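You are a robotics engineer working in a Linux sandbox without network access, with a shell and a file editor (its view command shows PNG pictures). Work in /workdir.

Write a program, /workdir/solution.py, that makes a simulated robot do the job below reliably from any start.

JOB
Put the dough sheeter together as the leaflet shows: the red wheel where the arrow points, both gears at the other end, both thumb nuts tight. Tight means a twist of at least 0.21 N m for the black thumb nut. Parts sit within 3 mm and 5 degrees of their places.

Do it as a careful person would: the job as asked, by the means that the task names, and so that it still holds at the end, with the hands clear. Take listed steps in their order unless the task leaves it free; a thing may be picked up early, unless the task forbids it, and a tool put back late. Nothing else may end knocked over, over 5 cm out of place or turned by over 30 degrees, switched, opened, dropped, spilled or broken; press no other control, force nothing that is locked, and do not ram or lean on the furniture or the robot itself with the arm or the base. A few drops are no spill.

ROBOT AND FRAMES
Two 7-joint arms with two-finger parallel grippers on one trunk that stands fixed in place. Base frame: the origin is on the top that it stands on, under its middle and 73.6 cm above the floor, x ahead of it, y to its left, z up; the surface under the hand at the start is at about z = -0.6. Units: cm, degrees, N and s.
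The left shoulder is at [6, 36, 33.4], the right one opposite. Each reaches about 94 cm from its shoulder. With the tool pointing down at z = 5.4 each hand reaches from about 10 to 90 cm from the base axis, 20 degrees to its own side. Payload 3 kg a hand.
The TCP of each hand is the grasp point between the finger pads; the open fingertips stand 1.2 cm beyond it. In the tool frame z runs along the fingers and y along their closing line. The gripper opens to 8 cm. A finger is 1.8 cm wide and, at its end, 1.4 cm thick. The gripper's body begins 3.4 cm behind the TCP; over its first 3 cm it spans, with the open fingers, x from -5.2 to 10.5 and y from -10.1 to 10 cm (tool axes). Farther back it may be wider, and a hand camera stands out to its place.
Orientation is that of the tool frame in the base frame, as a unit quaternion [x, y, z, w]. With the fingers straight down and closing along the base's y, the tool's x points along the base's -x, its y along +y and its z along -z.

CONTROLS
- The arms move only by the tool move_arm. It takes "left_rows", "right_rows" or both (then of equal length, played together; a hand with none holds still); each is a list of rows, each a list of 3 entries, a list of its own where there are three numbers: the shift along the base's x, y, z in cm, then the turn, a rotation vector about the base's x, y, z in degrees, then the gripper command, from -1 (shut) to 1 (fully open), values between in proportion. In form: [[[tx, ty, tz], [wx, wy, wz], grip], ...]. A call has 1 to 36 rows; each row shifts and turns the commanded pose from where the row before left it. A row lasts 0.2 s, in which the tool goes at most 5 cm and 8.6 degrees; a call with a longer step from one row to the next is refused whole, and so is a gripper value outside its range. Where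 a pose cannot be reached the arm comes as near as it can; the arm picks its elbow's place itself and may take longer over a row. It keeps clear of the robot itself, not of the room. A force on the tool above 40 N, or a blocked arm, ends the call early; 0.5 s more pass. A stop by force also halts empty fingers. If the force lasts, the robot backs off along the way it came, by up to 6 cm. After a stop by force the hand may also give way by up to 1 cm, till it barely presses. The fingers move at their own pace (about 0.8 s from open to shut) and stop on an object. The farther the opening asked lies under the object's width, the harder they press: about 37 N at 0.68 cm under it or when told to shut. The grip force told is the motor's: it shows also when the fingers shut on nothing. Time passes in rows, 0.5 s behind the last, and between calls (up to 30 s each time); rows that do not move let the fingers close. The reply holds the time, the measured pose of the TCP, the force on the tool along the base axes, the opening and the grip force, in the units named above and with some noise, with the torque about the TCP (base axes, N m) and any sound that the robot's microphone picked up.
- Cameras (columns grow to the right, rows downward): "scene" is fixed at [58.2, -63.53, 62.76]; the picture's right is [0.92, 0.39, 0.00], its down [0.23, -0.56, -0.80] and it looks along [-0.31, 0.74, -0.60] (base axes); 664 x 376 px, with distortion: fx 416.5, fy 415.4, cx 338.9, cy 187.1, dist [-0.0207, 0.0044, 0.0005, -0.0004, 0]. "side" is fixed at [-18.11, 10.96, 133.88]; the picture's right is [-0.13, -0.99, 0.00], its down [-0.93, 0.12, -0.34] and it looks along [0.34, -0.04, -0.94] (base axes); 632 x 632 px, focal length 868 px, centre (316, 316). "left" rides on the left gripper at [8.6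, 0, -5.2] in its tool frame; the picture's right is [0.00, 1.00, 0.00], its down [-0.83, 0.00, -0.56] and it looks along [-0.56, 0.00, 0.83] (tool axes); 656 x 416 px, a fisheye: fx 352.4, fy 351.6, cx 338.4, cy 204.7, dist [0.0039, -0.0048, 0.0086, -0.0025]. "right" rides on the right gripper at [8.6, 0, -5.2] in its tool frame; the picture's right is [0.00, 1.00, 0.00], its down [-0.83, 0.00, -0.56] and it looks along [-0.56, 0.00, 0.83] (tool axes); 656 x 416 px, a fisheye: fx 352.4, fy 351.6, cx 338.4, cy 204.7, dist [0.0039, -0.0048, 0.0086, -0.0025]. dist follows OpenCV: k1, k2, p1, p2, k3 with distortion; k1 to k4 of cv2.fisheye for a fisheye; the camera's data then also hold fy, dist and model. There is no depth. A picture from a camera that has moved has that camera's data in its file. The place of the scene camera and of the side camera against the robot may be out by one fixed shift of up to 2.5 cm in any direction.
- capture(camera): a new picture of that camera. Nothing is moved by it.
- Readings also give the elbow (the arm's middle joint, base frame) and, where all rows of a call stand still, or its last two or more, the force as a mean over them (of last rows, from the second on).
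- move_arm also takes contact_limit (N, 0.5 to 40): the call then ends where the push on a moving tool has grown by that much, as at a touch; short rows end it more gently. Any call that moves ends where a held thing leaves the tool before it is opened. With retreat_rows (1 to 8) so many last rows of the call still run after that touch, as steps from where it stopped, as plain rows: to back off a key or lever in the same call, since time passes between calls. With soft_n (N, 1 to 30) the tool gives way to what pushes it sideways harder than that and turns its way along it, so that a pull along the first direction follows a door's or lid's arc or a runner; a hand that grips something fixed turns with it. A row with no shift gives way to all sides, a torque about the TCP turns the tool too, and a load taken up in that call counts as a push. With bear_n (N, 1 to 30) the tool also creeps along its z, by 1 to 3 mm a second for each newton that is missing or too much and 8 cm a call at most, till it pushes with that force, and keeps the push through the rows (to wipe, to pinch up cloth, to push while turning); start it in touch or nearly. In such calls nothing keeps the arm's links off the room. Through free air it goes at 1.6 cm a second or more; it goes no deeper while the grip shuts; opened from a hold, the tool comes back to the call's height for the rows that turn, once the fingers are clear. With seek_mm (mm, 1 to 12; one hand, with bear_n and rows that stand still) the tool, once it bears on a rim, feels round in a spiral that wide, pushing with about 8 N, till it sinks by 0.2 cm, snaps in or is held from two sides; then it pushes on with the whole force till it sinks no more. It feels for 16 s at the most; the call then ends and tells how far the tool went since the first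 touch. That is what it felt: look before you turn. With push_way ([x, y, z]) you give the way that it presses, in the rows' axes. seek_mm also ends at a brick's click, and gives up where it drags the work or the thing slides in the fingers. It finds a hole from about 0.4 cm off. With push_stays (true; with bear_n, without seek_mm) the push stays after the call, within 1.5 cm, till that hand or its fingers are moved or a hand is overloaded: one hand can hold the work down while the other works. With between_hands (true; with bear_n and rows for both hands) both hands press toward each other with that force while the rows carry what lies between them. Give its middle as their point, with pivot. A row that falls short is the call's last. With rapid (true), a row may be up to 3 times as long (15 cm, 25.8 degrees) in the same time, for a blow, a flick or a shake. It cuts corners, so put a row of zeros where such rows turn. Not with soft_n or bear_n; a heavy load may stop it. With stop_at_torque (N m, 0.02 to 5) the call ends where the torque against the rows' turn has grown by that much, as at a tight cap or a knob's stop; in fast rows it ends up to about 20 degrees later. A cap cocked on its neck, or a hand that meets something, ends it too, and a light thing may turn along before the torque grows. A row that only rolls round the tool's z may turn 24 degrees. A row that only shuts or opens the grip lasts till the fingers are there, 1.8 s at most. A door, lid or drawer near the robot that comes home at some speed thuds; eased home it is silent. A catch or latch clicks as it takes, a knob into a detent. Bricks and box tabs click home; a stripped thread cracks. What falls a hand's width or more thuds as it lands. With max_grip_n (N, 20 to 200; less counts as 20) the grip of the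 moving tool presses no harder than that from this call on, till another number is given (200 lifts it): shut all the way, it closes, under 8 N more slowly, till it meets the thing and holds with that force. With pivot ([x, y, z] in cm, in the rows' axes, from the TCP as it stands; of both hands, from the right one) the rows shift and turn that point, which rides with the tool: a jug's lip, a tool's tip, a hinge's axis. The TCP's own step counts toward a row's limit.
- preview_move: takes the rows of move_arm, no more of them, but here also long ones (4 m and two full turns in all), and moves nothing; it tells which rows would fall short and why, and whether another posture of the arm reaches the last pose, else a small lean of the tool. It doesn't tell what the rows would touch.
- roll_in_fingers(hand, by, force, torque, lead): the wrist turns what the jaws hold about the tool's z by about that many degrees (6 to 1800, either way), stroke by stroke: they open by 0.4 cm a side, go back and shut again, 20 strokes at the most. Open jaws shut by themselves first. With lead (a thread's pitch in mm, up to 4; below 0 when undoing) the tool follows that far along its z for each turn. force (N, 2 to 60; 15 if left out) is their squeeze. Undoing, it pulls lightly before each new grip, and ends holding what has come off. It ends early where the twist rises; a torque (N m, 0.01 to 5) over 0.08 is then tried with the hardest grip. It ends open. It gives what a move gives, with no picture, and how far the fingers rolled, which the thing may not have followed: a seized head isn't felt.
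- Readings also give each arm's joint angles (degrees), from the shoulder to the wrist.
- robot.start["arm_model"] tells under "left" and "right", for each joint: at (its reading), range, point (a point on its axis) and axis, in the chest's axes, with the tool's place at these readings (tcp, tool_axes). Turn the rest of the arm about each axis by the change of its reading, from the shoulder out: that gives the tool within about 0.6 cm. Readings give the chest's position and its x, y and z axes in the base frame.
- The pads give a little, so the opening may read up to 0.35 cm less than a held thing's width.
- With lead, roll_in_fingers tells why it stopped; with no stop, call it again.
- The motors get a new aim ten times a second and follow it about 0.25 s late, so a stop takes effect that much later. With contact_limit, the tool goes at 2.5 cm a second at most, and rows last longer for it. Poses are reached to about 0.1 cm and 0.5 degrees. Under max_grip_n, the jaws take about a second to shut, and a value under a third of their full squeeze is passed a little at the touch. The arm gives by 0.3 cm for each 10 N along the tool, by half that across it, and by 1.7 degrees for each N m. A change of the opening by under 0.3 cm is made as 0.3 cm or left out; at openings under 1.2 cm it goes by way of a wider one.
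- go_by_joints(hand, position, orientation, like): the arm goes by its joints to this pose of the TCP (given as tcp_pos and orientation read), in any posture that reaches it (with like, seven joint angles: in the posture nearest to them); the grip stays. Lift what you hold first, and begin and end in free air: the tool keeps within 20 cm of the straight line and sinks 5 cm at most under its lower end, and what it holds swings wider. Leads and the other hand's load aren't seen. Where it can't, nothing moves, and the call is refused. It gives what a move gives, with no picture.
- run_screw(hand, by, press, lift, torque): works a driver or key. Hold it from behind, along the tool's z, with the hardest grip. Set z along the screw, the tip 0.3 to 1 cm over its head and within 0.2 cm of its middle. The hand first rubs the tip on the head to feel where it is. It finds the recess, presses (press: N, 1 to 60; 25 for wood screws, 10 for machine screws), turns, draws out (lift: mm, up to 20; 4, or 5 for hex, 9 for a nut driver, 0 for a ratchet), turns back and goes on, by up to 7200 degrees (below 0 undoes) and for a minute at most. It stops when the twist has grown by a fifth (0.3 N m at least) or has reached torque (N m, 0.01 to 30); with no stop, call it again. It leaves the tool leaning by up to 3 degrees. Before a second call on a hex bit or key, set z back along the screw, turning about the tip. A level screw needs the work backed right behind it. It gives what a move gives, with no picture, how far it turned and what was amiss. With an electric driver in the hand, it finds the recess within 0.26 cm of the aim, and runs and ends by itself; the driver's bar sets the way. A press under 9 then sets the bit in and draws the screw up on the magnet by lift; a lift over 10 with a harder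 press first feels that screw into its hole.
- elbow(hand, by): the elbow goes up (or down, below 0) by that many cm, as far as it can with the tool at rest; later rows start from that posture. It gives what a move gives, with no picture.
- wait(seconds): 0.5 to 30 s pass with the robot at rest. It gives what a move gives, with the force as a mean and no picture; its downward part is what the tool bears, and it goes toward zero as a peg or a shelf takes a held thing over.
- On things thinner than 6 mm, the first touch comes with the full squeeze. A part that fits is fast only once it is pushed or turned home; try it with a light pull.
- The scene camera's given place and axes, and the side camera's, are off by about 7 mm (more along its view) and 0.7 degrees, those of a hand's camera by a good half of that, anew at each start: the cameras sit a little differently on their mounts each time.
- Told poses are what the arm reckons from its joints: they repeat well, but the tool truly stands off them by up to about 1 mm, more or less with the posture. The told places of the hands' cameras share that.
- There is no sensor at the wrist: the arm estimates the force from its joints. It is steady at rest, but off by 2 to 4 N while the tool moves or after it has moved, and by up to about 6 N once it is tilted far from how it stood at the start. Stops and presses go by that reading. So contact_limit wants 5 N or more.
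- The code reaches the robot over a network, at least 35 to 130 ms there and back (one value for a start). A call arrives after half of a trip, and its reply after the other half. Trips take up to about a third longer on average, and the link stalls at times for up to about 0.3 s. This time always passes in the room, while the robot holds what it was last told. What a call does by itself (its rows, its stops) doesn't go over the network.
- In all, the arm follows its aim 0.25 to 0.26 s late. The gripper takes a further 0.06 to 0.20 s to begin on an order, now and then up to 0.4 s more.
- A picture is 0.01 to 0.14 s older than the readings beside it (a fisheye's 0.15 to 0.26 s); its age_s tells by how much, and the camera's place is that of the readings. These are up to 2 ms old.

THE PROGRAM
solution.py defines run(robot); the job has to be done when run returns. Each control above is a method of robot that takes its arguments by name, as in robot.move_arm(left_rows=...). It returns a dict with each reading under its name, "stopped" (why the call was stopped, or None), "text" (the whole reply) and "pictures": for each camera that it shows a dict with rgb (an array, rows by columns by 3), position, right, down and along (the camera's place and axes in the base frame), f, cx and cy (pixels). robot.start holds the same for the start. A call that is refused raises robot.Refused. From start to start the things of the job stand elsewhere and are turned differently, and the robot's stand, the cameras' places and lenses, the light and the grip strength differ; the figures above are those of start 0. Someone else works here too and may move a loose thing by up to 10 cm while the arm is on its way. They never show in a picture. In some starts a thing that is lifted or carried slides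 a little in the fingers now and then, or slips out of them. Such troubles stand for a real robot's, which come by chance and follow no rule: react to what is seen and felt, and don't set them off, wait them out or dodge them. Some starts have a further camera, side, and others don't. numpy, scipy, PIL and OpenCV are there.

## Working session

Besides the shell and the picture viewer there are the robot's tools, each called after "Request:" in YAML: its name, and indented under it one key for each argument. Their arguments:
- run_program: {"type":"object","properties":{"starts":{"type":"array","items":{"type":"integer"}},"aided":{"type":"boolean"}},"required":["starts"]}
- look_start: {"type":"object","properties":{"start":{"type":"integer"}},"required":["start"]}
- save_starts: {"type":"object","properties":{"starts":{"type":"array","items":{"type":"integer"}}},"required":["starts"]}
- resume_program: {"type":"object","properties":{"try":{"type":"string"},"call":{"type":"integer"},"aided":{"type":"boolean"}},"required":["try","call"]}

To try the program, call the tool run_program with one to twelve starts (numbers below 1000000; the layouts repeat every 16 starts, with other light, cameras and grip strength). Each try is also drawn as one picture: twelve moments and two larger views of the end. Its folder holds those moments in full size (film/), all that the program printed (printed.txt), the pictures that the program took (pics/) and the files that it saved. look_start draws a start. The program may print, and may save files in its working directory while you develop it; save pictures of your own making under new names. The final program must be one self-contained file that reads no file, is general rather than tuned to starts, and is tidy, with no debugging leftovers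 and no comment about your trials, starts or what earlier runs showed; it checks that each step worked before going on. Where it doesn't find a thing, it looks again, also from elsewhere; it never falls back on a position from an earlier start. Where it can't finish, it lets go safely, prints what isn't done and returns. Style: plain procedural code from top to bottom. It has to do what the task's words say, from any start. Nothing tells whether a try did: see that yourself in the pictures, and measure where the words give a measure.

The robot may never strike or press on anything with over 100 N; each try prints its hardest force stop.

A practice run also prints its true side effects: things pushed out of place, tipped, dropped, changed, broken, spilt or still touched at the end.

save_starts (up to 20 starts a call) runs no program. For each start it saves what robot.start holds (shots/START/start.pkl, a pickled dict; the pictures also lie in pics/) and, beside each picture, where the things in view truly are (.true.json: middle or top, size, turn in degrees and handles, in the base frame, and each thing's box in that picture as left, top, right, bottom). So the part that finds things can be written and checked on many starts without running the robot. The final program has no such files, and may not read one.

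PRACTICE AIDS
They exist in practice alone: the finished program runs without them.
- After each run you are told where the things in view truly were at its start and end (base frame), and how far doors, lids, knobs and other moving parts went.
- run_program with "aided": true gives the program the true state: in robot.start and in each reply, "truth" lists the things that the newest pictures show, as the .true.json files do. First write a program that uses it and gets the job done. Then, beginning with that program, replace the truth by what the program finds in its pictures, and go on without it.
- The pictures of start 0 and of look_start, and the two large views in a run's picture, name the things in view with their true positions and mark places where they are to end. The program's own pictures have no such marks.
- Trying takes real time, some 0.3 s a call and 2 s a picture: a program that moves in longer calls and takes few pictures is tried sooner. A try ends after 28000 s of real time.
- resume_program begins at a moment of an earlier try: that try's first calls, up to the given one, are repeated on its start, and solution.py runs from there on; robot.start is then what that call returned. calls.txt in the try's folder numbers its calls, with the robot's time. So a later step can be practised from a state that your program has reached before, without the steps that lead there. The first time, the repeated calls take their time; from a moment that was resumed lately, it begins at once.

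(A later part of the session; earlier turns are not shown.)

View /workdir/v/a.png

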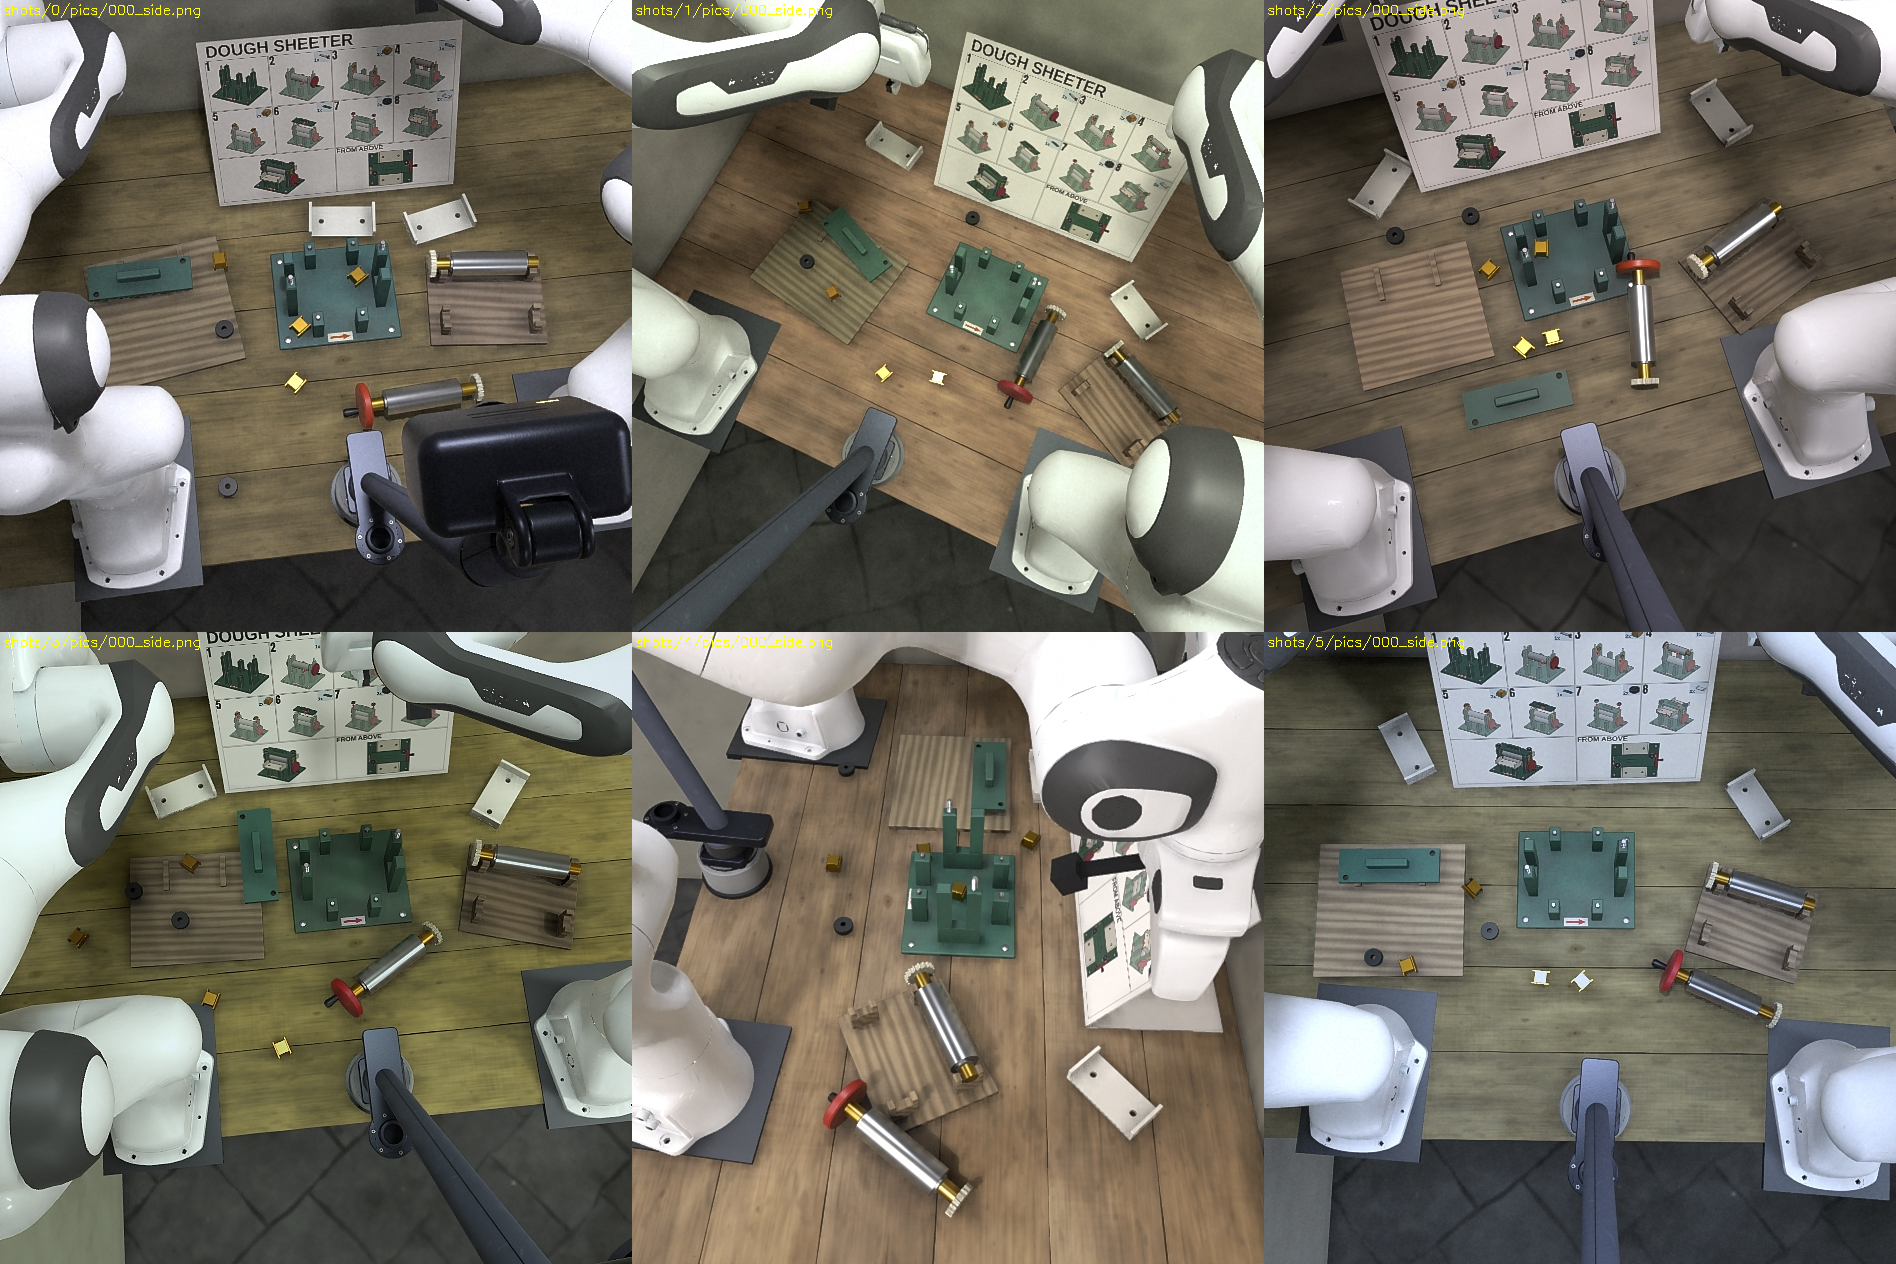

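View /workdir/v/d.png

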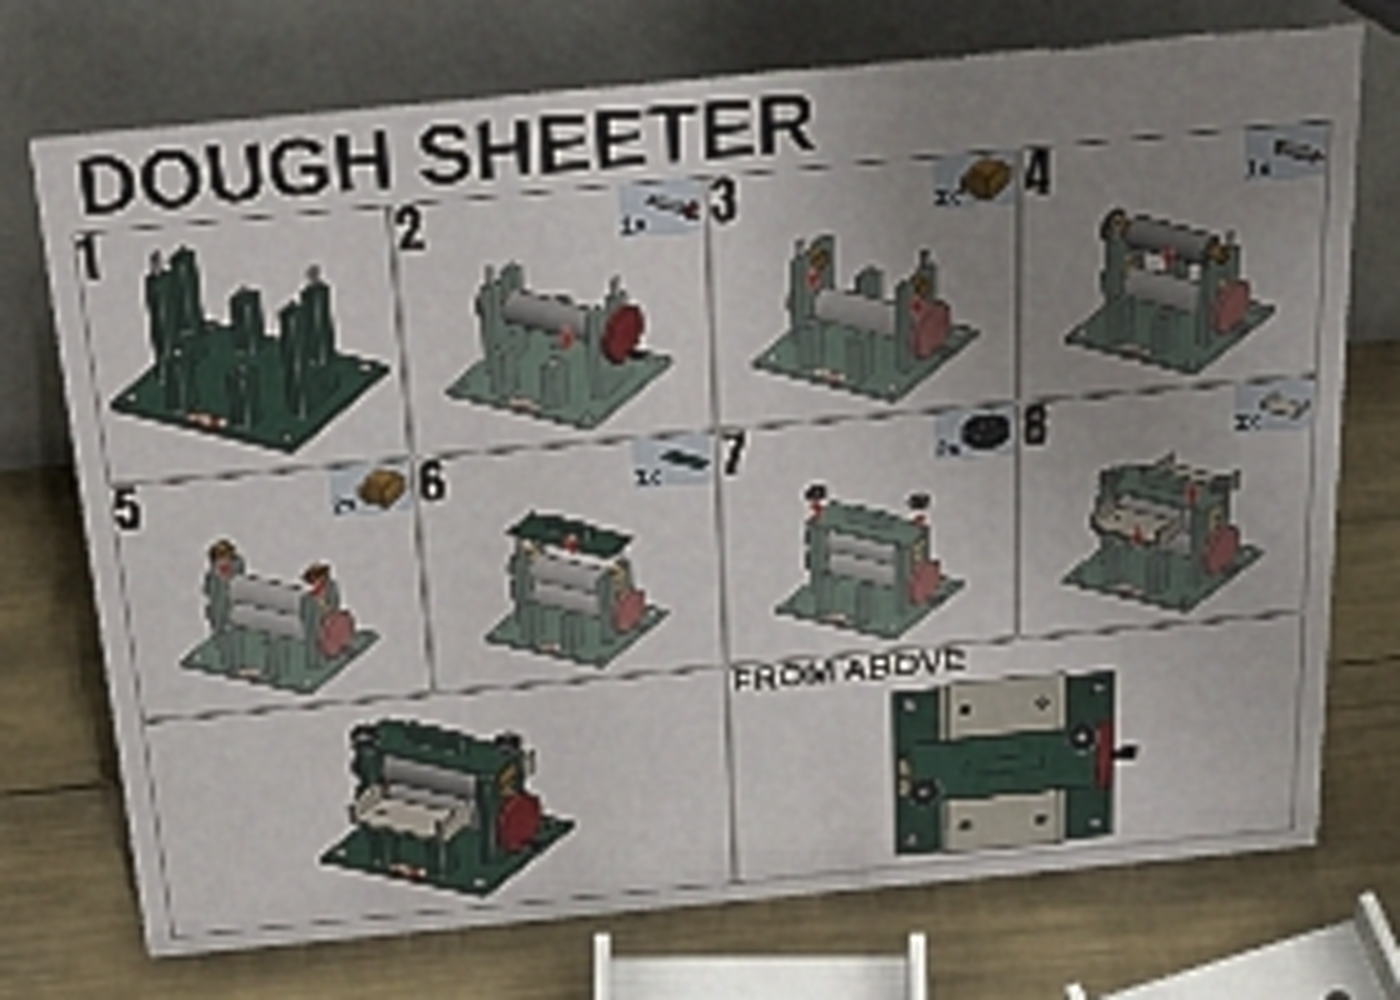

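View /workdir/v/b.png

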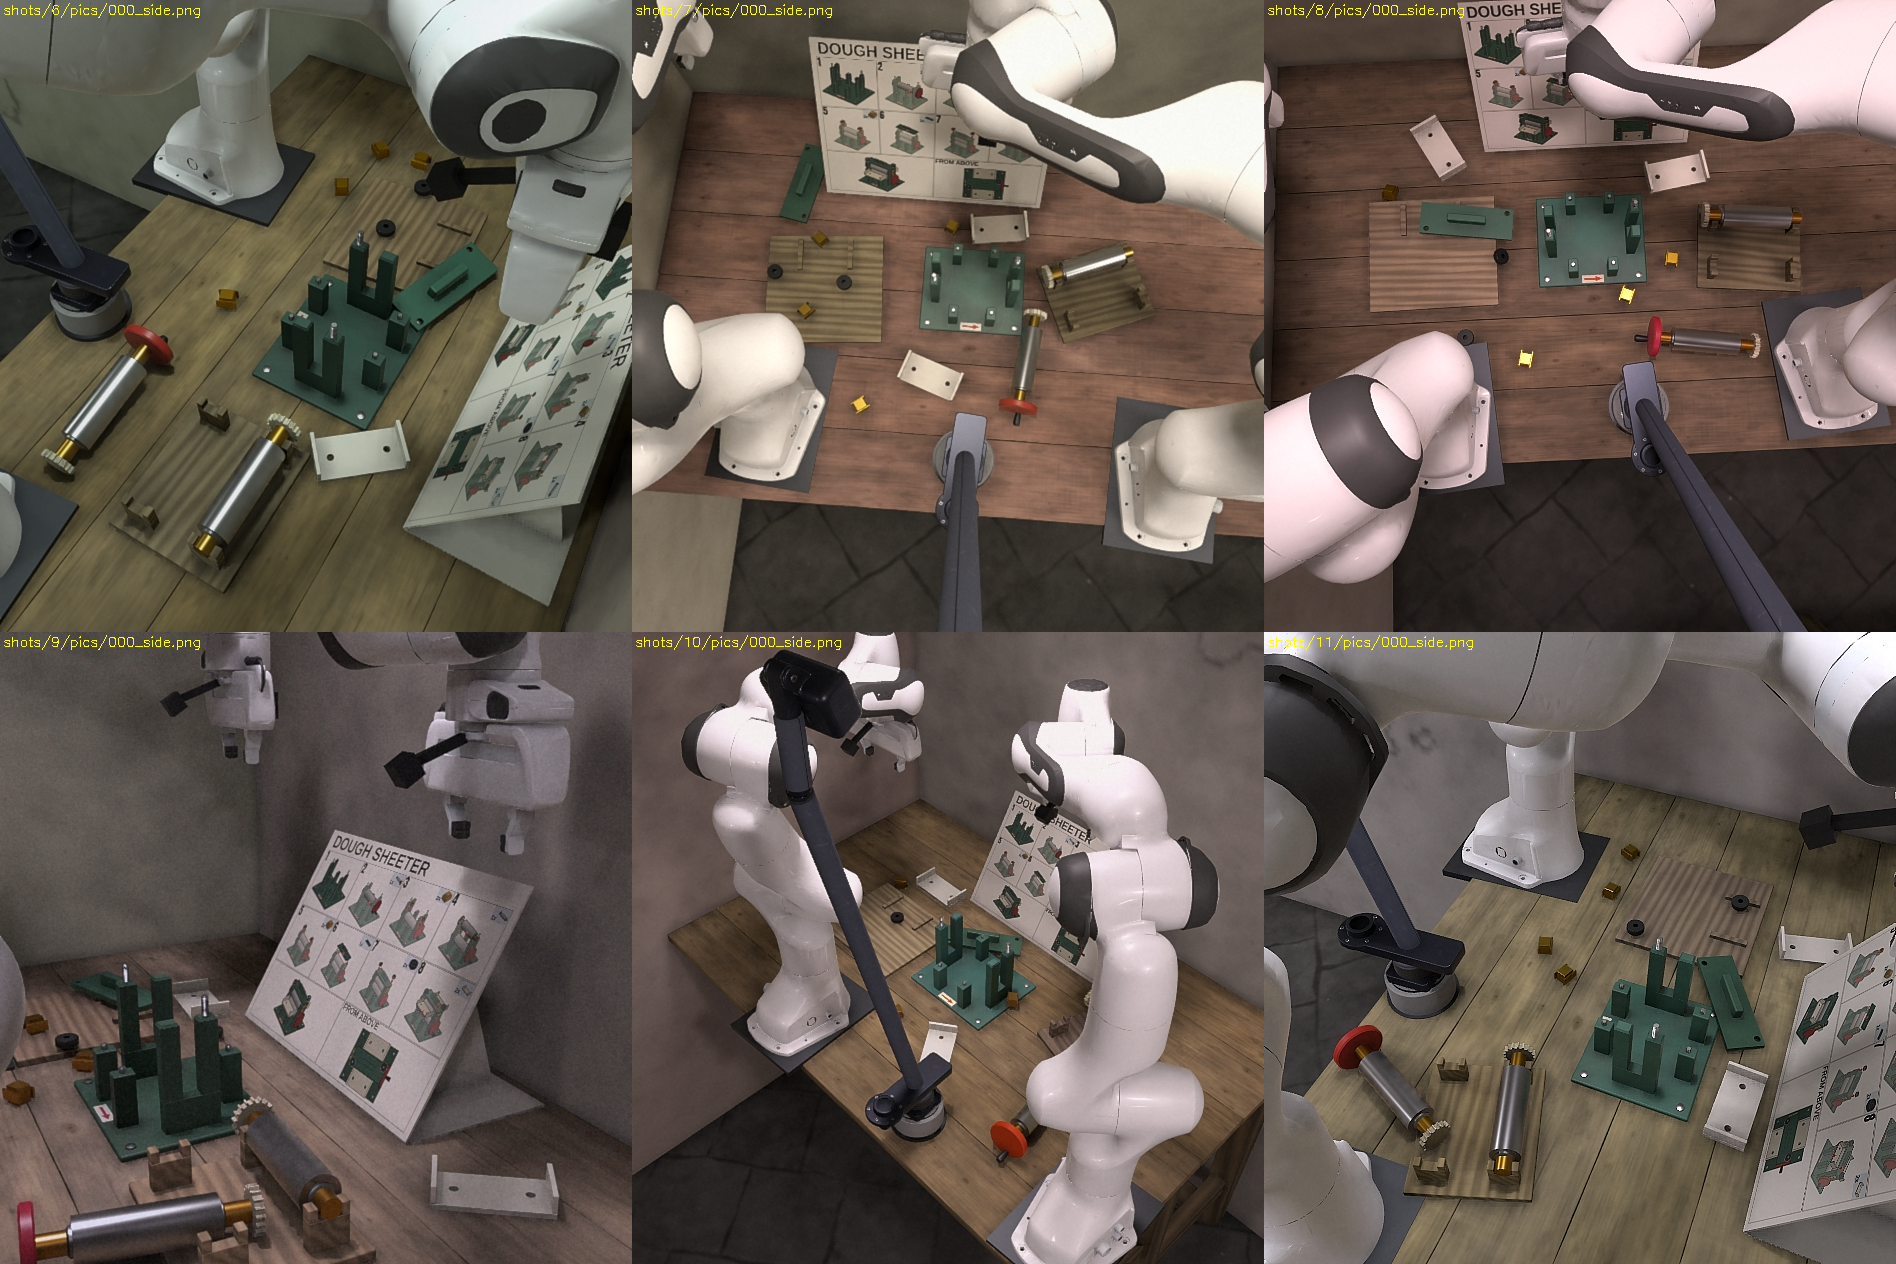

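View /workdir/v/c.png

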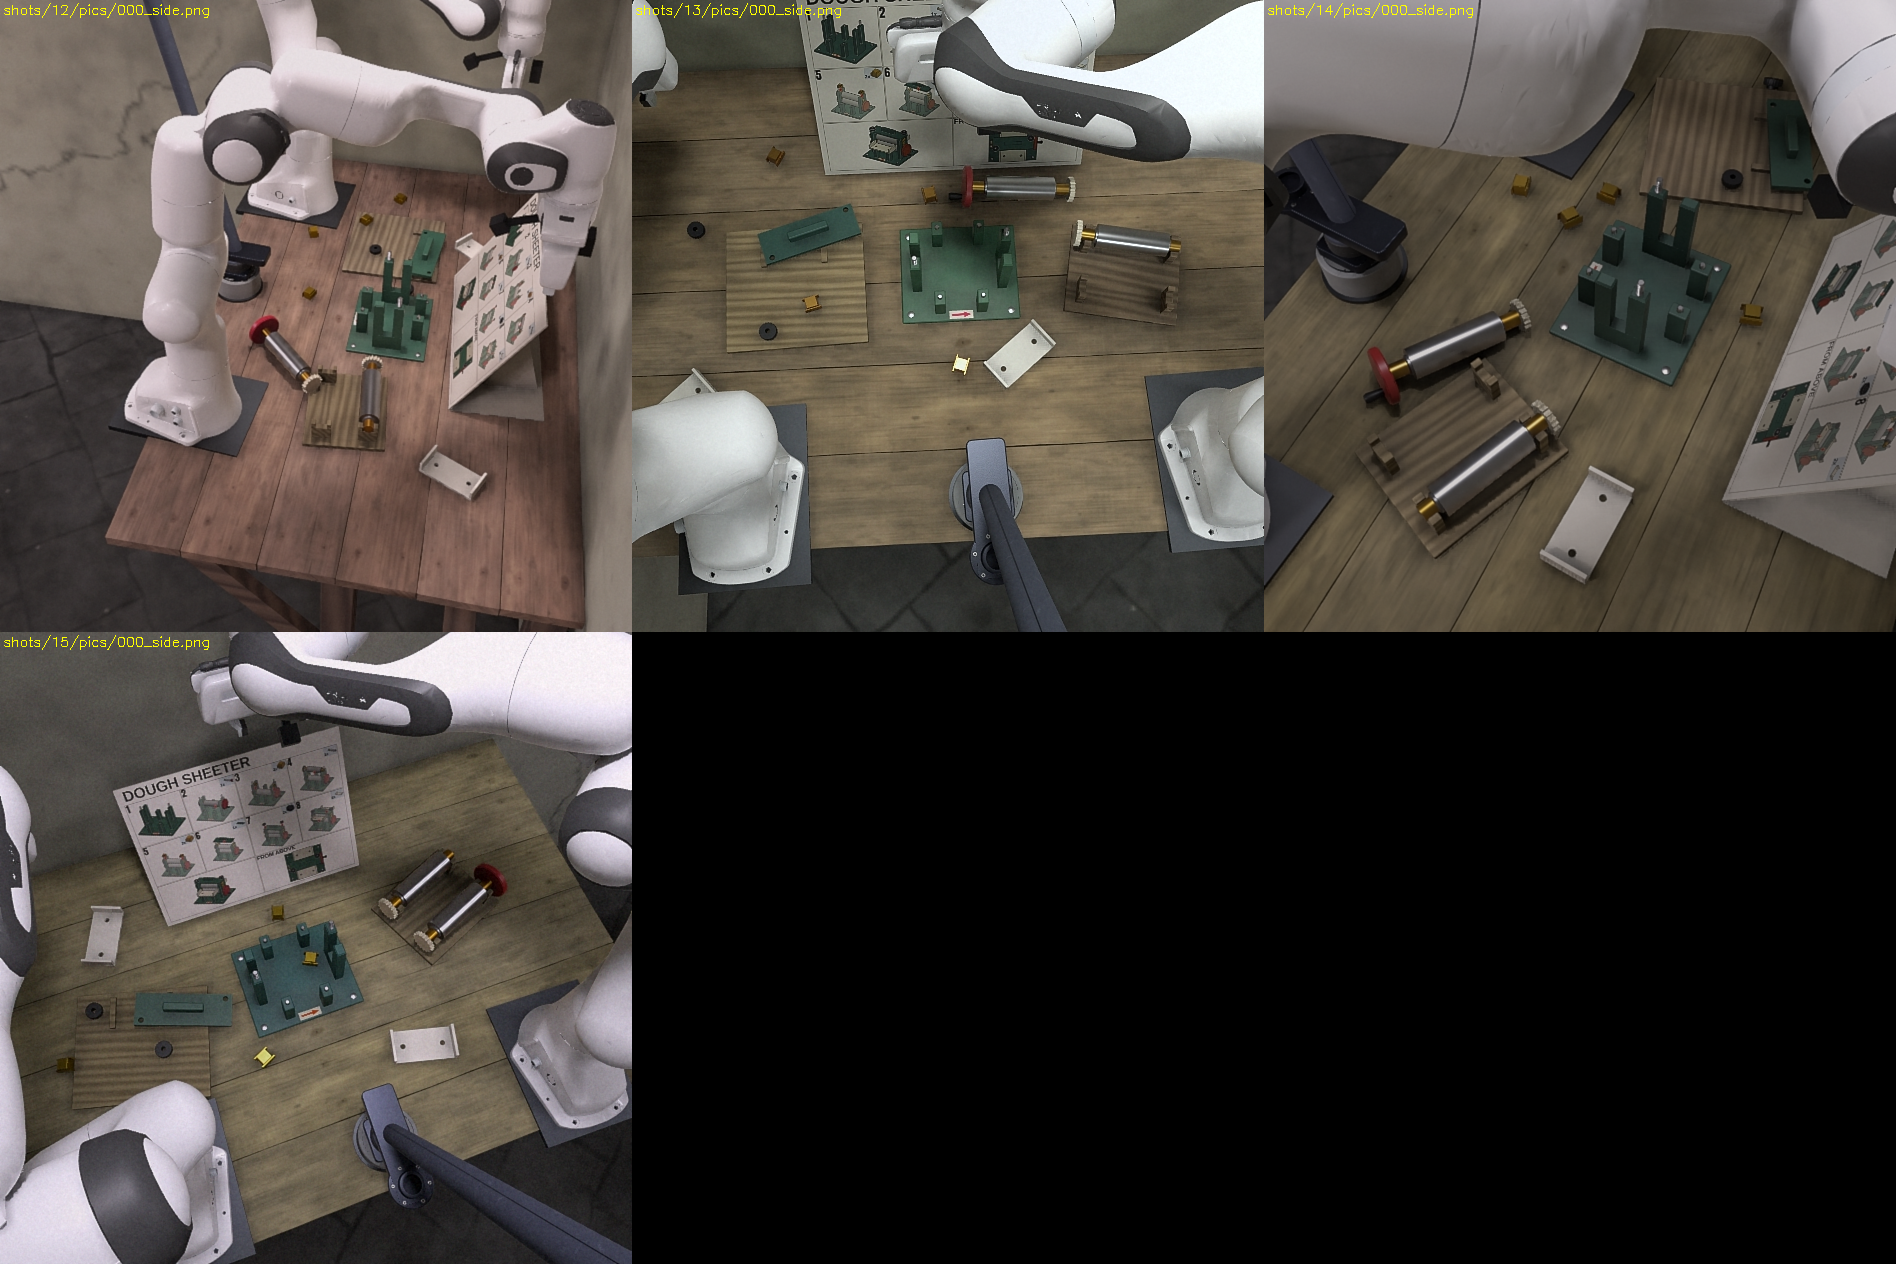

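```bash
cd /workdir; cat > tr.py <<'E'
import json,glob,pickle
def truth(s):
    best={}
    allt=[]
    for f in glob.glob(f'shots/{s}/pics/*.true.json'):
        for t in json.load(open(f))['things']:
            k=(t['name'],tuple(t['centre']))
            best[k]=t
    return [best[k] for k in sorted(best)]
if __name__=='__main__':
  for s in range(16):
    st=pickle.load(open(f'shots/{s}/start.pkl','rb'))
    print('==',s,st['left_tcp_pos'],st['right_tcp_pos'],list(st['pictures']))
    for t in truth(s):
        print('  ',t['name'][:12].ljust(12),*t['centre'],'|',*t['size'],'|',t['yaw'],t['tilt'],'|',*t['foot_top_z'])
E
python tr.py
```

```text
== 0 [51.6, 37.07, 33.38] [61.27, -12.52, 40.59] ['scene', 'right', 'left', 'side']
   black thumb  3.6 21.1 0.2 | 3.0 3.0 1.5 | 140.0 0 | -0.6 0.9
   black thumb  28.9 19.2 1.2 | 3.0 3.0 1.5 | -11.0 0 | 0.5 2.0
   brass block  18.6 8.8 0.5 | 2.3 2.8 2.2 | 43.0 0 | -0.6 1.6
   brass block  27.7 6.9 1.3 | 2.3 2.8 2.2 | -144.0 0 | 0.2 2.4
   brass block  35.3 -3.7 1.3 | 2.3 2.8 2.2 | 33.0 0 | 0.2 2.4
   brass block  41.0 18.8 1.6 | 2.3 2.8 2.2 | 91.0 0 | 0.5 2.7
   green bridge 39.4 32.2 2.7 | 17.0 5.9 2.8 | 90.0 0 | 1.3 4.2
   leaflet      60.9 -2.7 12.3 | 40.9 18.8 25.9 | -91.0 0 | -0.6 25.3
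   plain roller 33.8 -24.1 4.4 | 17.6 4.1 4.1 | -96.0 4 | 2.2 6.5
   sheeter part 33.7 29.1 0.4 | 23.0 22.7 1.9 | -82.0 0 | -0.6 1.3
   wheel roller 13.4 -9.2 2.4 | 21.8 7.3 7.3 | 93.0 5 | -2.2 7.0
   white feed p 44.2 -19.1 0.6 | 11.3 5.7 2.4 | -78.0 0 | -0.6 1.8
   white feed p 46.4 -2.6 0.6 | 11.3 5.7 2.4 | 83.0 0 | -0.6 1.8
== 1 [48.48, 17.84, 36.96] [54.7, -33.71, 35.54] ['scene', 'right', 'left', 'side']
   black thumb  28.6 26.3 1.6 | 2.9 2.9 1.4 | 77.0 0 | 0.9 2.4
   black thumb  49.4 -0.1 0.7 | 2.9 2.9 1.4 | 170.0 0 | 0.0 1.4
   brass block  14.2 3.9 1.0 | 2.2 2.7 2.1 | -116.0 0 | 0.0 2.1
   brass block  17.1 -5.7 1.0 | 2.2 2.7 2.1 | 6.0 0 | 0.0 2.1
   brass block  24.7 19.0 2.0 | 2.2 2.7 2.1 | -36.0 0 | 0.9 3.0
   brass block  38.8 31.6 2.0 | 2.2 2.7 2.1 | -149.0 0 | 0.9 3.0
   green bridge 35.4 19.0 3.0 | 16.0 5.5 2.7 | 62.0 0 | 1.7 4.3
   leaflet      62.7 -11.5 13.4 | 42.4 19.5 26.8 | -92.0 0 | 0.0 26.8
   plain roller 29.5 -40.4 4.7 | 16.6 3.9 3.9 | -120.0 4 | 2.6 6.7
   sheeter part 29.1 21.9 0.8 | 23.8 20.2 1.7 | -103.0 0 | 0.0 1.7
   wheel roller 27.0 -20.5 2.8 | 20.6 6.9 6.9 | 173.0 5 | -1.5 7.1
   white feed p 43.2 -36.3 1.1 | 10.7 5.3 2.3 | -124.0 0 | 0.0 2.3
   white feed p 58.3 20.7 1.1 | 10.7 5.3 2.3 | 78.0 0 | 0.0 2.3
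== 2 [59.39, 14.93, 40.4] [48.32, -35.86, 30.5] ['scene', 'right', 'left', 'side']
   black thumb  46.7 20.5 0.4 | 3.0 3.0 1.5 | 154.0 0 | -0.4 1.1
   black thumb  46.8 7.6 0.4 | 3.0 3.0 1.5 | -91.0 0 | -0.4 1.1
   brass block  22.5 4.6 0.7 | 2.3 2.8 2.2 | 124.0 0 | -0.4 1.8
   brass block  22.8 -0.2 0.7 | 2.3 2.8 2.2 | 0.0 0 | -0.4 1.8
   brass block  36.7 6.8 0.7 | 2.3 2.8 2.2 | -147.0 0 | -0.4 1.8
   brass block  37.6 -2.3 1.5 | 2.3 2.8 2.2 | -106.0 0 | 0.4 2.6
   green bridge 15.0 7.6 1.0 | 16.7 5.8 2.8 | 88.0 0 | -0.4 2.4
   leaflet      63.1 -6.5 13.0 | 42.5 19.5 26.8 | -90.0 0 | -0.4 26.4
   plain roller 30.1 -32.9 4.5 | 17.3 4.0 4.0 | -68.0 4 | 2.4 6.6
   roller rest  26.1 -35.2 2.1 | 18.9 15.9 5.1 | -68.0 0 | -0.4 4.7
   wheel roller 22.1 -14.5 3.0 | 21.5 7.2 7.2 | -13.0 19 | -2.8 8.8
   white feed p 53.9 -38.7 0.8 | 11.1 5.6 2.4 | 17.0 0 | -0.4 2.0
   white feed p 56.3 20.8 0.8 | 11.1 5.6 2.4 | 134.0 0 | -0.4 2.0
== 3 [44.74, 33.66, 32.25] [48.26, -5.24, 37.96] ['scene', 'right', 'left', 'side']
   black thumb  29.9 30.4 1.4 | 3.1 3.1 1.5 | -41.0 0 | 0.6 2.2
   black thumb  35.9 38.2 1.4 | 3.1 3.1 1.5 | 156.0 0 | 0.6 2.2
   brass block  6.8 15.2 0.8 | 2.3 2.8 2.2 | 108.0 0 | -0.3 1.9
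   brass block  16.0 26.2 0.8 | 2.3 2.8 2.2 | -115.0 0 | -0.3 1.9
   brass block  28.8 48.0 0.8 | 2.3 2.8 2.2 | 49.0 0 | -0.3 1.9
   brass block  39.9 28.2 1.7 | 2.3 2.8 2.2 | 139.0 0 | 0.6 2.9
   green bridge 40.6 16.5 2.0 | 17.1 5.9 2.8 | -180.0 0 | 0.6 3.5
   leaflet      62.6 1.2 12.4 | 40.4 18.5 25.5 | -90.0 0 | -0.3 25.2
   plain roller 33.5 -28.6 4.6 | 17.7 4.1 4.1 | -106.0 4 | 2.5 6.8
   sheeter part 32.3 27.9 0.5 | 22.7 19.6 1.8 | -92.0 0 | -0.3 1.4
   wheel roller 17.8 -2.8 2.7 | 22.0 7.3 7.3 | 122.0 32 | -3.3 8.6
   white feed p 47.8 -27.5 0.9 | 11.4 5.7 2.4 | -37.0 0 | -0.3 2.1
   white feed p 54.1 29.1 0.9 | 11.4 5.7 2.4 | 108.0 0 | -0.3 2.1
== 4 [63.64, 15.24, 30.04] [57.58, -27.53, 32.66] ['scene', 'right', 'left', 'side']
   black thumb  12.3 24.7 0.1 | 3.0 3.0 1.5 | 15.0 0 | -0.7 0.8
   black thumb  19.2 -8.8 0.1 | 3.0 3.0 1.5 | -115.0 0 | -0.7 0.8
   brass block  15.1 3.0 0.4 | 2.3 2.8 2.2 | 5.0 0 | -0.7 1.5
   brass block  29.1 6.5 1.2 | 2.3 2.8 2.2 | 15.0 0 | 0.1 2.3
   brass block  35.6 -0.7 1.2 | 2.3 2.8 2.2 | 168.0 0 | 0.1 2.3
   brass block  45.8 12.1 0.4 | 2.3 2.8 2.2 | -26.0 0 | -0.7 1.5
   green bridge 37.6 25.2 2.4 | 16.6 5.7 2.8 | -85.0 0 | 1.0 3.8
   leaflet      63.0 0.7 12.2 | 40.9 18.8 25.8 | -84.0 0 | -0.7 25.1
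   plain roller 36.7 -24.9 4.2 | 17.2 4.0 4.0 | -58.0 4 | 2.0 6.3
   roller rest  33.2 -27.9 1.8 | 18.8 15.8 5.0 | -58.0 0 | -0.7 4.4
   wheel roller 32.7 -41.1 2.2 | 21.4 7.1 7.1 | 149.0 6 | -2.5 6.9
   white feed p 47.6 27.6 0.5 | 11.1 5.5 2.4 | 98.0 0 | -0.7 1.7
   white feed p 59.4 -29.9 0.5 | 11.1 5.5 2.4 | -42.0 0 | -0.7 1.7
== 5 [60.29, 32.59, 39.76] [54.33, -17.6, 39.71] ['scene', 'right', 'left', 'side']
   black thumb  20.3 36.3 1.6 | 2.8 2.8 1.4 | 118.0 0 | 0.9 2.3
   black thumb  26.0 18.8 0.6 | 2.8 2.8 1.4 | 152.0 0 | -0.1 1.3
   brass block  19.1 3.6 1.0 | 2.2 2.7 2.1 | 46.0 0 | -0.1 2.0
   brass block  19.2 10.0 1.0 | 2.2 2.7 2.1 | -1.0 0 | -0.1 2.0
   brass block  19.4 30.7 1.9 | 2.2 2.7 2.1 | 114.0 0 | 0.9 3.0
   brass block  32.7 22.2 1.4 | 2.2 2.7 2.1 | -34.0 27 | -0.3 3.1
   green bridge 35.1 35.6 3.0 | 16.0 5.5 2.7 | -85.0 0 | 1.7 4.3
   leaflet      61.0 7.9 12.8 | 40.7 18.6 25.7 | -84.0 0 | -0.1 25.6
   plain roller 35.1 -23.0 4.6 | 16.5 3.8 3.8 | -103.0 4 | 2.5 6.6
   wheel roller 19.2 -17.0 2.7 | 20.5 6.8 6.8 | 71.0 12 | -2.2 7.6
   white feed p 50.2 -22.7 1.1 | 10.6 5.3 2.3 | 36.0 0 | -0.1 2.2
   white feed p 55.5 35.3 1.1 | 10.6 5.3 2.3 | -148.0 0 | -0.1 2.2
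== 6 [47.09, 49.59, 40.7] [57.37, -0.38, 36.51] ['scene', 'right', 'left', 'side']
   black thumb  33.9 31.9 0.9 | 3.2 3.2 1.6 | -179.0 0 | 0.1 1.7
   black thumb  36.4 43.3 0.9 | 3.2 3.2 1.6 | -114.0 0 | 0.1 1.7
   brass block  17.3 9.5 0.3 | 2.4 3.0 2.3 | 107.0 0 | -0.9 1.5
   brass block  23.5 38.8 0.3 | 2.4 3.0 2.3 | -156.0 0 | -0.9 1.5
   brass block  26.1 50.3 0.3 | 2.4 3.0 2.3 | 43.0 0 | -0.9 1.5
   brass block  33.6 50.5 0.3 | 2.4 3.0 2.3 | 88.0 0 | -0.9 1.5
   green bridge 46.4 24.4 2.1 | 17.7 6.1 3.0 | 65.0 13 | 0.0 4.2
   leaflet      64.0 6.3 11.7 | 39.8 18.2 25.1 | -96.0 0 | -0.9 24.3
   plain roller 34.5 -17.2 4.3 | 18.3 4.3 4.3 | -96.0 4 | 2.0 6.6
   wheel roller 11.9 -12.0 2.3 | 22.8 7.6 7.6 | 85.0 6 | -2.8 7.3
   white feed p 44.5 -5.7 0.4 | 11.8 5.9 2.5 | 33.0 0 | -0.9 1.7
   white feed p 67.1 35.2 0.4 | 11.8 5.9 2.5 | 77.0 0 | -0.9 1.7
== 7 [45.11, 50.95, 40.79] [48.32, 4.15, 36.49] ['scene', 'right', 'left', 'side']
   black thumb  28.5 27.4 1.6 | 2.9 2.9 1.5 | 121.0 0 | 0.8 2.3
   black thumb  28.5 40.8 1.6 | 2.9 2.9 1.5 | -23.0 0 | 0.8 2.3
   brass block  6.6 19.9 0.8 | 2.2 2.7 2.1 | -138.0 0 | -0.2 1.9
   brass block  21.9 33.3 1.9 | 2.2 2.7 2.1 | 53.0 0 | 0.8 3.0
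   brass block  36.3 33.7 1.9 | 2.2 2.7 2.1 | 145.0 0 | 0.8 3.0
   brass block  43.3 9.1 0.8 | 2.2 2.7 2.1 | -110.0 0 | -0.2 1.9
   green bridge 48.1 39.5 1.1 | 16.3 5.6 2.7 | 174.0 0 | -0.2 2.5
   leaflet      58.2 14.6 13.1 | 42.2 19.3 26.7 | -85.0 0 | -0.2 26.4
   plain roller 38.7 -17.3 4.5 | 16.9 3.9 3.9 | -63.0 4 | 2.4 6.6
   wheel roller 18.1 -8.5 2.6 | 21.0 7.0 7.0 | 177.0 12 | -2.4 7.6
   white feed p 13.8 8.3 0.9 | 10.9 5.4 2.3 | -104.0 0 | -0.2 2.1
   white feed p 44.7 0.1 0.9 | 10.9 5.4 2.3 | -77.0 0 | -0.2 2.1
== 8 [43.18, 51.43, 37.11] [48.51, 1.27, 31.38] ['scene', 'right', 'left', 'side']
   black thumb  17.2 29.9 0.0 | 3.1 3.1 1.5 | -146.0 0 | -0.8 0.8
   black thumb  31.5 21.5 0.6 | 3.1 3.1 1.5 | 79.0 48 | -1.2 2.3
   brass block  11.6 19.2 0.4 | 2.3 2.9 2.3 | 72.0 0 | -0.8 1.5
   brass block  20.6 -1.1 0.4 | 2.3 2.9 2.3 | 62.0 0 | -0.8 1.5
   brass block  26.3 -10.6 0.4 | 2.3 2.9 2.3 | 74.0 0 | -0.8 1.5
   brass block  47.1 40.7 0.7 | 2.3 2.9 2.3 | 73.0 34 | -1.1 2.4
   green bridge 39.0 26.6 2.4 | 17.3 6.0 2.9 | 79.0 7 | -0.2 4.9
   leaflet      60.1 1.2 11.8 | 39.6 18.2 25.0 | -96.0 0 | -0.8 24.3
   plain roller 31.2 -25.8 4.3 | 17.9 4.2 4.2 | -101.0 4 | 2.1 6.5
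   sheeter part 34.2 34.1 0.2 | 24.3 21.5 1.9 | -95.0 0 | -0.8 1.1
   wheel roller 10.2 -12.3 2.3 | 22.2 7.4 7.4 | 77.0 8 | -2.8 7.3
   white feed p 43.2 -14.4 0.5 | 11.5 5.8 2.5 | 94.0 0 | -0.8 1.7
   white feed p 54.7 30.6 0.5 | 11.5 5.8 2.5 | -156.0 0 | -0.8 1.7
== 9 [50.7, 40.04, 36.44] [61.23, -6.51, 31.27] ['scene', 'right', 'left', 'side']
   black thumb  22.5 28.1 1.4 | 3.0 3.0 1.5 | 88.0 0 | 0.7 2.2
   black thumb  41.2 26.0 0.4 | 3.0 3.0 1.5 | -7.0 0 | -0.4 1.1
   brass block  15.6 16.8 0.7 | 2.3 2.8 2.2 | 34.0 0 | -0.4 1.8
   brass block  19.3 35.2 1.8 | 2.3 2.8 2.2 | -77.0 0 | 0.7 2.9
   brass block  24.1 22.8 0.7 | 2.3 2.8 2.2 | 57.0 0 | -0.4 1.8
   brass block  56.4 40.4 0.7 | 2.3 2.8 2.2 | 180.0 0 | -0.4 1.8
   green bridge 31.8 43.6 2.9 | 16.9 5.8 2.8 | 115.0 0 | 1.5 4.3
   leaflet      59.1 12.1 12.6 | 41.3 18.9 26.1 | -84.0 0 | -0.4 25.7
   plain roller 36.8 -14.7 4.5 | 17.5 4.1 4.1 | -87.0 4 | 2.4 6.7
   roller rest  32.2 -15.6 2.2 | 19.2 16.1 5.1 | -87.0 0 | -0.4 4.8
   sheeter part 25.4 38.9 0.6 | 23.0 21.1 1.9 | -84.0 0 | -0.4 1.5
   wheel roller 21.8 -17.9 3.0 | 21.8 7.3 7.3 | 177.0 2 | -1.0 7.0
   white feed p 43.0 38.6 0.8 | 11.3 5.6 2.4 | -89.0 0 | -0.4 2.0
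   white feed p 54.8 -20.6 0.8 | 11.3 5.6 2.4 | 149.0 0 | -0.4 2.0
== 10 [43.71, 50.98, 37.31] [48.32, 4.31, 40.54] ['scene', 'right', 'left', 'side']
   black thumb  36.1 41.7 1.0 | 3.2 3.2 1.6 | -118.0 0 | 0.2 1.8
   black thumb  36.2 55.4 0.4 | 3.2 3.2 1.6 | 143.0 36 | -1.5 2.3
   brass block  15.5 21.5 0.3 | 2.4 3.0 2.3 | 153.0 0 | -0.8 1.5
   brass block  32.3 60.8 0.3 | 2.4 3.0 2.3 | -3.0 0 | -0.8 1.5
   brass block  34.4 5.0 1.2 | 2.4 3.0 2.3 | -58.0 0 | 0.0 2.4
   brass block  46.4 50.7 0.4 | 2.4 3.0 2.3 | -150.0 90 | -0.8 1.6
   green bridge 44.5 22.3 1.4 | 17.9 6.2 3.0 | 122.0 5 | -0.8 3.7
   leaflet      61.5 13.7 11.9 | 40.2 18.5 25.4 | -94.0 0 | -0.8 24.6
   plain roller 41.1 -17.2 4.4 | 18.6 4.3 4.3 | -110.0 4 | 2.1 6.7
   sheeter part 33.1 42.3 0.1 | 24.3 21.3 1.8 | -94.0 0 | -0.8 1.0
   wheel roller 14.2 -16.8 2.3 | 23.1 7.7 7.7 | -176.0 8 | -2.9 7.5
   white feed p 14.0 8.0 0.4 | 12.0 6.0 2.6 | 31.0 0 | -0.8 1.7
   white feed p 51.8 42.2 0.4 | 12.0 6.0 2.6 | -95.0 0 | -0.8 1.7
== 11 [49.89, 42.26, 34.04] [57.83, -3.2, 38.61] ['scene', 'right', 'left', 'side']
   black thumb  27.4 21.9 1.6 | 2.9 2.9 1.5 | 164.0 0 | 0.9 2.3
   black thumb  42.4 33.2 1.7 | 2.9 2.9 1.5 | -18.0 10 | 0.7 2.8
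   brass block  14.6 14.0 1.0 | 2.2 2.7 2.2 | 16.0 0 | -0.1 2.1
   brass block  19.8 9.3 1.0 | 2.2 2.7 2.2 | -23.0 0 | -0.1 2.1
   brass block  20.7 29.8 1.0 | 2.2 2.7 2.2 | -11.0 0 | -0.1 2.1
   brass block  20.9 41.0 1.0 | 2.2 2.7 2.2 | 61.0 0 | -0.1 2.1
   green bridge 44.8 12.4 2.1 | 16.5 5.7 2.7 | -62.0 7 | -0.1 4.3
   leaflet      63.4 0.1 13.2 | 42.1 19.3 26.6 | -93.0 0 | -0.1 26.5
   plain roller 22.2 -16.6 4.7 | 17.0 4.0 4.0 | -74.0 4 | 2.6 6.8
   sheeter part 35.9 30.2 0.8 | 22.6 21.2 1.7 | -94.0 0 | -0.1 1.6
   wheel roller 5.1 -17.8 3.2 | 21.2 7.1 7.1 | 153.0 2 | -0.7 7.1
   white feed p 48.9 -4.5 1.1 | 11.0 5.5 2.4 | 84.0 0 | -0.1 2.3
   white feed p 55.6 27.9 1.1 | 11.0 5.5 2.4 | 11.0 0 | -0.1 2.3
== 12 [51.03, 33.32, 36.98] [63.98, -23.12, 39.09] ['scene', 'right', 'left', 'side']
   black thumb  27.0 19.0 1.2 | 2.9 2.9 1.4 | 156.0 0 | 0.5 1.9
   black thumb  36.8 8.6 0.3 | 2.9 2.9 1.4 | -105.0 0 | -0.5 1.0
   brass block  11.0 22.3 0.6 | 2.2 2.7 2.1 | 26.0 0 | -0.5 1.7
   brass block  16.3 1.1 0.6 | 2.2 2.7 2.1 | 162.0 0 | -0.5 1.7
   brass block  22.3 29.3 1.5 | 2.2 2.7 2.1 | 154.0 0 | 0.5 2.6
   brass block  28.2 41.4 0.6 | 2.2 2.7 2.1 | -113.0 0 | -0.5 1.7
   green bridge 38.8 20.7 2.6 | 16.2 5.6 2.7 | -92.0 0 | 1.2 4.0
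   leaflet      57.8 -2.0 12.1 | 39.9 18.3 25.2 | -82.0 0 | -0.5 24.7
   plain roller 36.7 -27.3 4.3 | 16.8 3.9 3.9 | -79.0 4 | 2.2 6.3
   sheeter part 30.8 23.3 0.4 | 22.7 21.7 1.7 | -85.0 0 | -0.5 1.3
   wheel roller 17.0 -19.7 2.8 | 20.8 6.9 6.9 | 141.0 2 | -1.0 6.6
   white feed p 50.4 26.0 0.7 | 10.8 5.4 2.3 | -34.0 0 | -0.5 1.8
   white feed p 54.8 -38.1 0.7 | 10.8 5.4 2.3 | 159.0 0 | -0.5 1.8
== 13 [50.95, 43.72, 29.96] [48.51, -1.88, 31.87] ['scene', 'right', 'left', 'side']
   black thumb  27.1 31.3 1.3 | 2.8 2.8 1.4 | 32.0 0 | 0.6 2.0
   black thumb  45.2 42.8 0.2 | 2.8 2.8 1.4 | -151.0 0 | -0.5 0.9
   brass block  19.6 2.0 0.6 | 2.1 2.6 2.0 | 69.0 0 | -0.5 1.6
   brass block  31.0 24.4 1.6 | 2.1 2.6 2.0 | -167.0 0 | 0.6 2.6
   brass block  48.3 4.8 0.6 | 2.1 2.6 2.0 | -80.0 0 | -0.5 1.6
   brass block  57.3 29.8 0.6 | 2.1 2.6 2.0 | -121.0 0 | -0.5 1.6
   green bridge 42.5 24.4 2.7 | 15.6 5.4 2.6 | -75.0 0 | 1.4 4.0
   leaflet      62.5 0.1 13.0 | 42.5 19.5 26.8 | -92.0 0 | -0.5 26.4
   plain roller 36.7 -25.4 4.1 | 16.2 3.8 3.8 | -103.0 4 | 2.1 6.1
   roller rest  32.5 -25.1 1.9 | 17.7 14.9 4.7 | -103.0 0 | -0.5 4.3
   sheeter part 34.5 27.1 0.5 | 22.0 20.0 1.9 | -90.0 0 | -0.5 1.4
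   wheel roller 47.7 -8.5 2.3 | 20.1 6.7 6.7 | 86.0 17 | -2.7 7.3
   white feed p 17.0 45.0 0.7 | 10.4 5.2 2.2 | -50.0 0 | -0.5 1.8
   white feed p 20.6 -7.1 0.7 | 10.4 5.2 2.2 | 127.0 0 | -0.5 1.8
== 14 [36.8, 48.09, 31.2] [60.15, 5.25, 32.38] ['scene', 'right', 'left', 'side']
   black thumb  33.0 56.7 0.4 | 2.9 2.9 1.5 | 79.0 36 | -1.3 2.2
   black thumb  35.5 35.9 1.0 | 2.9 2.9 1.5 | -81.0 0 | 0.3 1.7
   brass block  10.7 21.2 0.4 | 2.2 2.7 2.2 | 18.0 0 | -0.7 1.5
   brass block  19.3 19.7 0.4 | 2.2 2.7 2.2 | -30.0 0 | -0.7 1.5
   brass block  21.8 25.9 0.4 | 2.2 2.7 2.2 | -87.0 0 | -0.7 1.5
   brass block  46.4 17.7 0.4 | 2.2 2.7 2.2 | 110.0 0 | -0.7 1.5
   green bridge 39.8 45.6 2.4 | 16.4 5.7 2.7 | -65.0 0 | 1.0 3.8
   leaflet      61.2 15.1 12.0 | 40.2 18.4 25.4 | -87.0 0 | -0.7 24.7
   plain roller 29.7 -15.8 4.1 | 17.0 4.0 4.0 | -110.0 4 | 2.0 6.2
   sheeter part 31.6 42.9 0.2 | 22.6 22.3 1.7 | -69.0 0 | -0.7 1.1
   wheel roller 16.9 -5.9 2.1 | 21.1 7.0 7.0 | -120.0 12 | -2.9 7.2
   white feed p 41.7 -15.2 0.5 | 11.0 5.5 2.3 | -90.0 0 | -0.7 1.7
   white feed p 54.3 46.0 0.5 | 11.0 5.5 2.3 | -18.0 0 | -0.7 1.7
== 15 [43.64, 44.57, 40.82] [58.93, 0.06, 39.1] ['scene', 'right', 'left', 'side']
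   black thumb  26.7 32.5 1.1 | 3.1 3.1 1.6 | 77.0 0 | 0.4 1.9
   black thumb  37.7 43.1 1.1 | 3.1 3.1 1.6 | 52.0 0 | 0.4 1.9
   brass block  19.7 15.8 0.6 | 2.4 2.9 2.3 | -153.0 0 | -0.6 1.7
   brass block  29.6 49.9 0.8 | 2.4 2.9 2.3 | -13.0 15 | -0.7 2.3
   brass block  35.0 2.1 1.4 | 2.4 2.9 2.3 | -25.0 0 | 0.3 2.6
   brass block  46.6 5.2 0.6 | 2.4 2.9 2.3 | 75.0 0 | -0.6 1.7
   green bridge 32.7 27.3 2.3 | 17.5 6.0 2.9 | -107.0 7 | -0.2 4.8
   leaflet      60.7 6.6 12.2 | 40.5 18.5 25.6 | -88.0 0 | -0.6 25.0
   plain roller 42.7 -22.6 4.5 | 18.1 4.2 4.2 | -65.0 4 | 2.3 6.8
   sheeter part 29.1 36.3 0.3 | 24.3 20.8 1.7 | -103.0 0 | -0.6 1.1
   wheel roller 35.1 -28.5 4.5 | 22.5 7.5 7.5 | -65.0 4 | 0.5 8.5
   white feed p 13.2 -12.3 0.7 | 11.7 5.8 2.5 | 77.0 0 | -0.6 1.9
   white feed p 52.4 38.9 0.7 | 11.7 5.8 2.5 | 160.0 0 | -0.6 1.9
```

```bash
cd /workdir; cat > lib0.py <<'E'
import numpy as np, cv2, time, pickle
from scipy.spatial.transform import Rotation as Rot
def Rz(d): return Rot.from_euler('z',d,degrees=True).as_matrix()
def Ry(d): return Rot.from_euler('y',d,degrees=True).as_matrix()
def Rx(d): return Rot.from_euler('x',d,degrees=True).as_matrix()
DOWN=np.diag([-1.,1,-1])
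CAMP=np.array([8.6,0,-5.2]); CAMA=np.array([-0.5625,0,0.8268])
class S: pass
def init(robot):
    S.robot=robot; S.last=robot.start; S.grip={'left':1.,'right':1.}; S.n=0
def pose(h,r=None):
    r=r or S.last
    return np.array(r[h+'_tcp_pos'],float), Rot.from_quat(r[h+'_orientation']).as_matrix()
def move(h,p,R=None,grip=None,step=4.5,ang=8.,**kw):
    p0,R0=pose(h)
    if R is None: R=R0
    if grip is not None: S.grip[h]=grip
    d=np.array(p,float)-p0; w=np.degrees(Rot.from_matrix(R@R0.T).as_rotvec())
    n=int(max(1,np.ceil(np.linalg.norm(d)/step),np.ceil(np.linalg.norm(w)/ang)))
    rows=[[list(map(float,d/n)),list(map(float,w/n)),S.grip[h]]]*n
    for i in range(0,n,36):
        t=time.time()
        S.last=S.robot.move_arm(**{h+'_rows':rows[i:i+36]},**kw)
        if S.last['stopped']: print('STOP',S.last['stopped']); break
    p1,R1=pose(h)
    print('move',h,np.round(p,2),'err',np.round(p1-p,2),round(np.degrees(Rot.from_matrix(R@R1.T).magnitude()),2),S.last[h+'_joint angles'],round(time.time()-t,2),list(S.last.get('pictures',{})))
    return S.last
def look(h,target,dist,yaw,pitch=0):
    R=Rz(yaw)@Ry(pitch)@DOWN
    c=np.array(target,float)-R@CAMA*dist
    return c-R@CAMP,R
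def snap(h,name):
    r=S.robot.capture(camera=h)
    pickle.dump((r,S.last),open(name+'.pkl','wb'))
    return r
E
cat lib0.py > solution.py; cat >> solution.py <<'E'
def run(robot):
    init(robot)
    print(dir(robot))
    r=move('left',[35,35,35],DOWN)
    print(r['text'])
    r=move('right',[35,-25,38],DOWN)
    t=time.time(); r=snap('right','a0'); print(time.time()-t, r.keys(), r['text'])
    for i,y in enumerate([-14,-3,8]):
        move('right',[38,y,22],Ry(-15)@DOWN)
        snap('right','l%d'%i)
    move('right',[30,-3,30],DOWN)
    for i,(yaw,pitch,d) in enumerate([(0,0,26),(0,25,26),(50,0,26),(90,0,26),(-50,0,26),(-90,0,26),(0,-15,28)]):
        p,R=look('right',[32,1,6],d,yaw,pitch)
        p[2]=max(p[2],17)
        move('right',p,R)
        snap('right','f%d'%i)
    move('right',[30,-25,30],DOWN)
    snap('scene','s')
E
```

```text
(no output)
```

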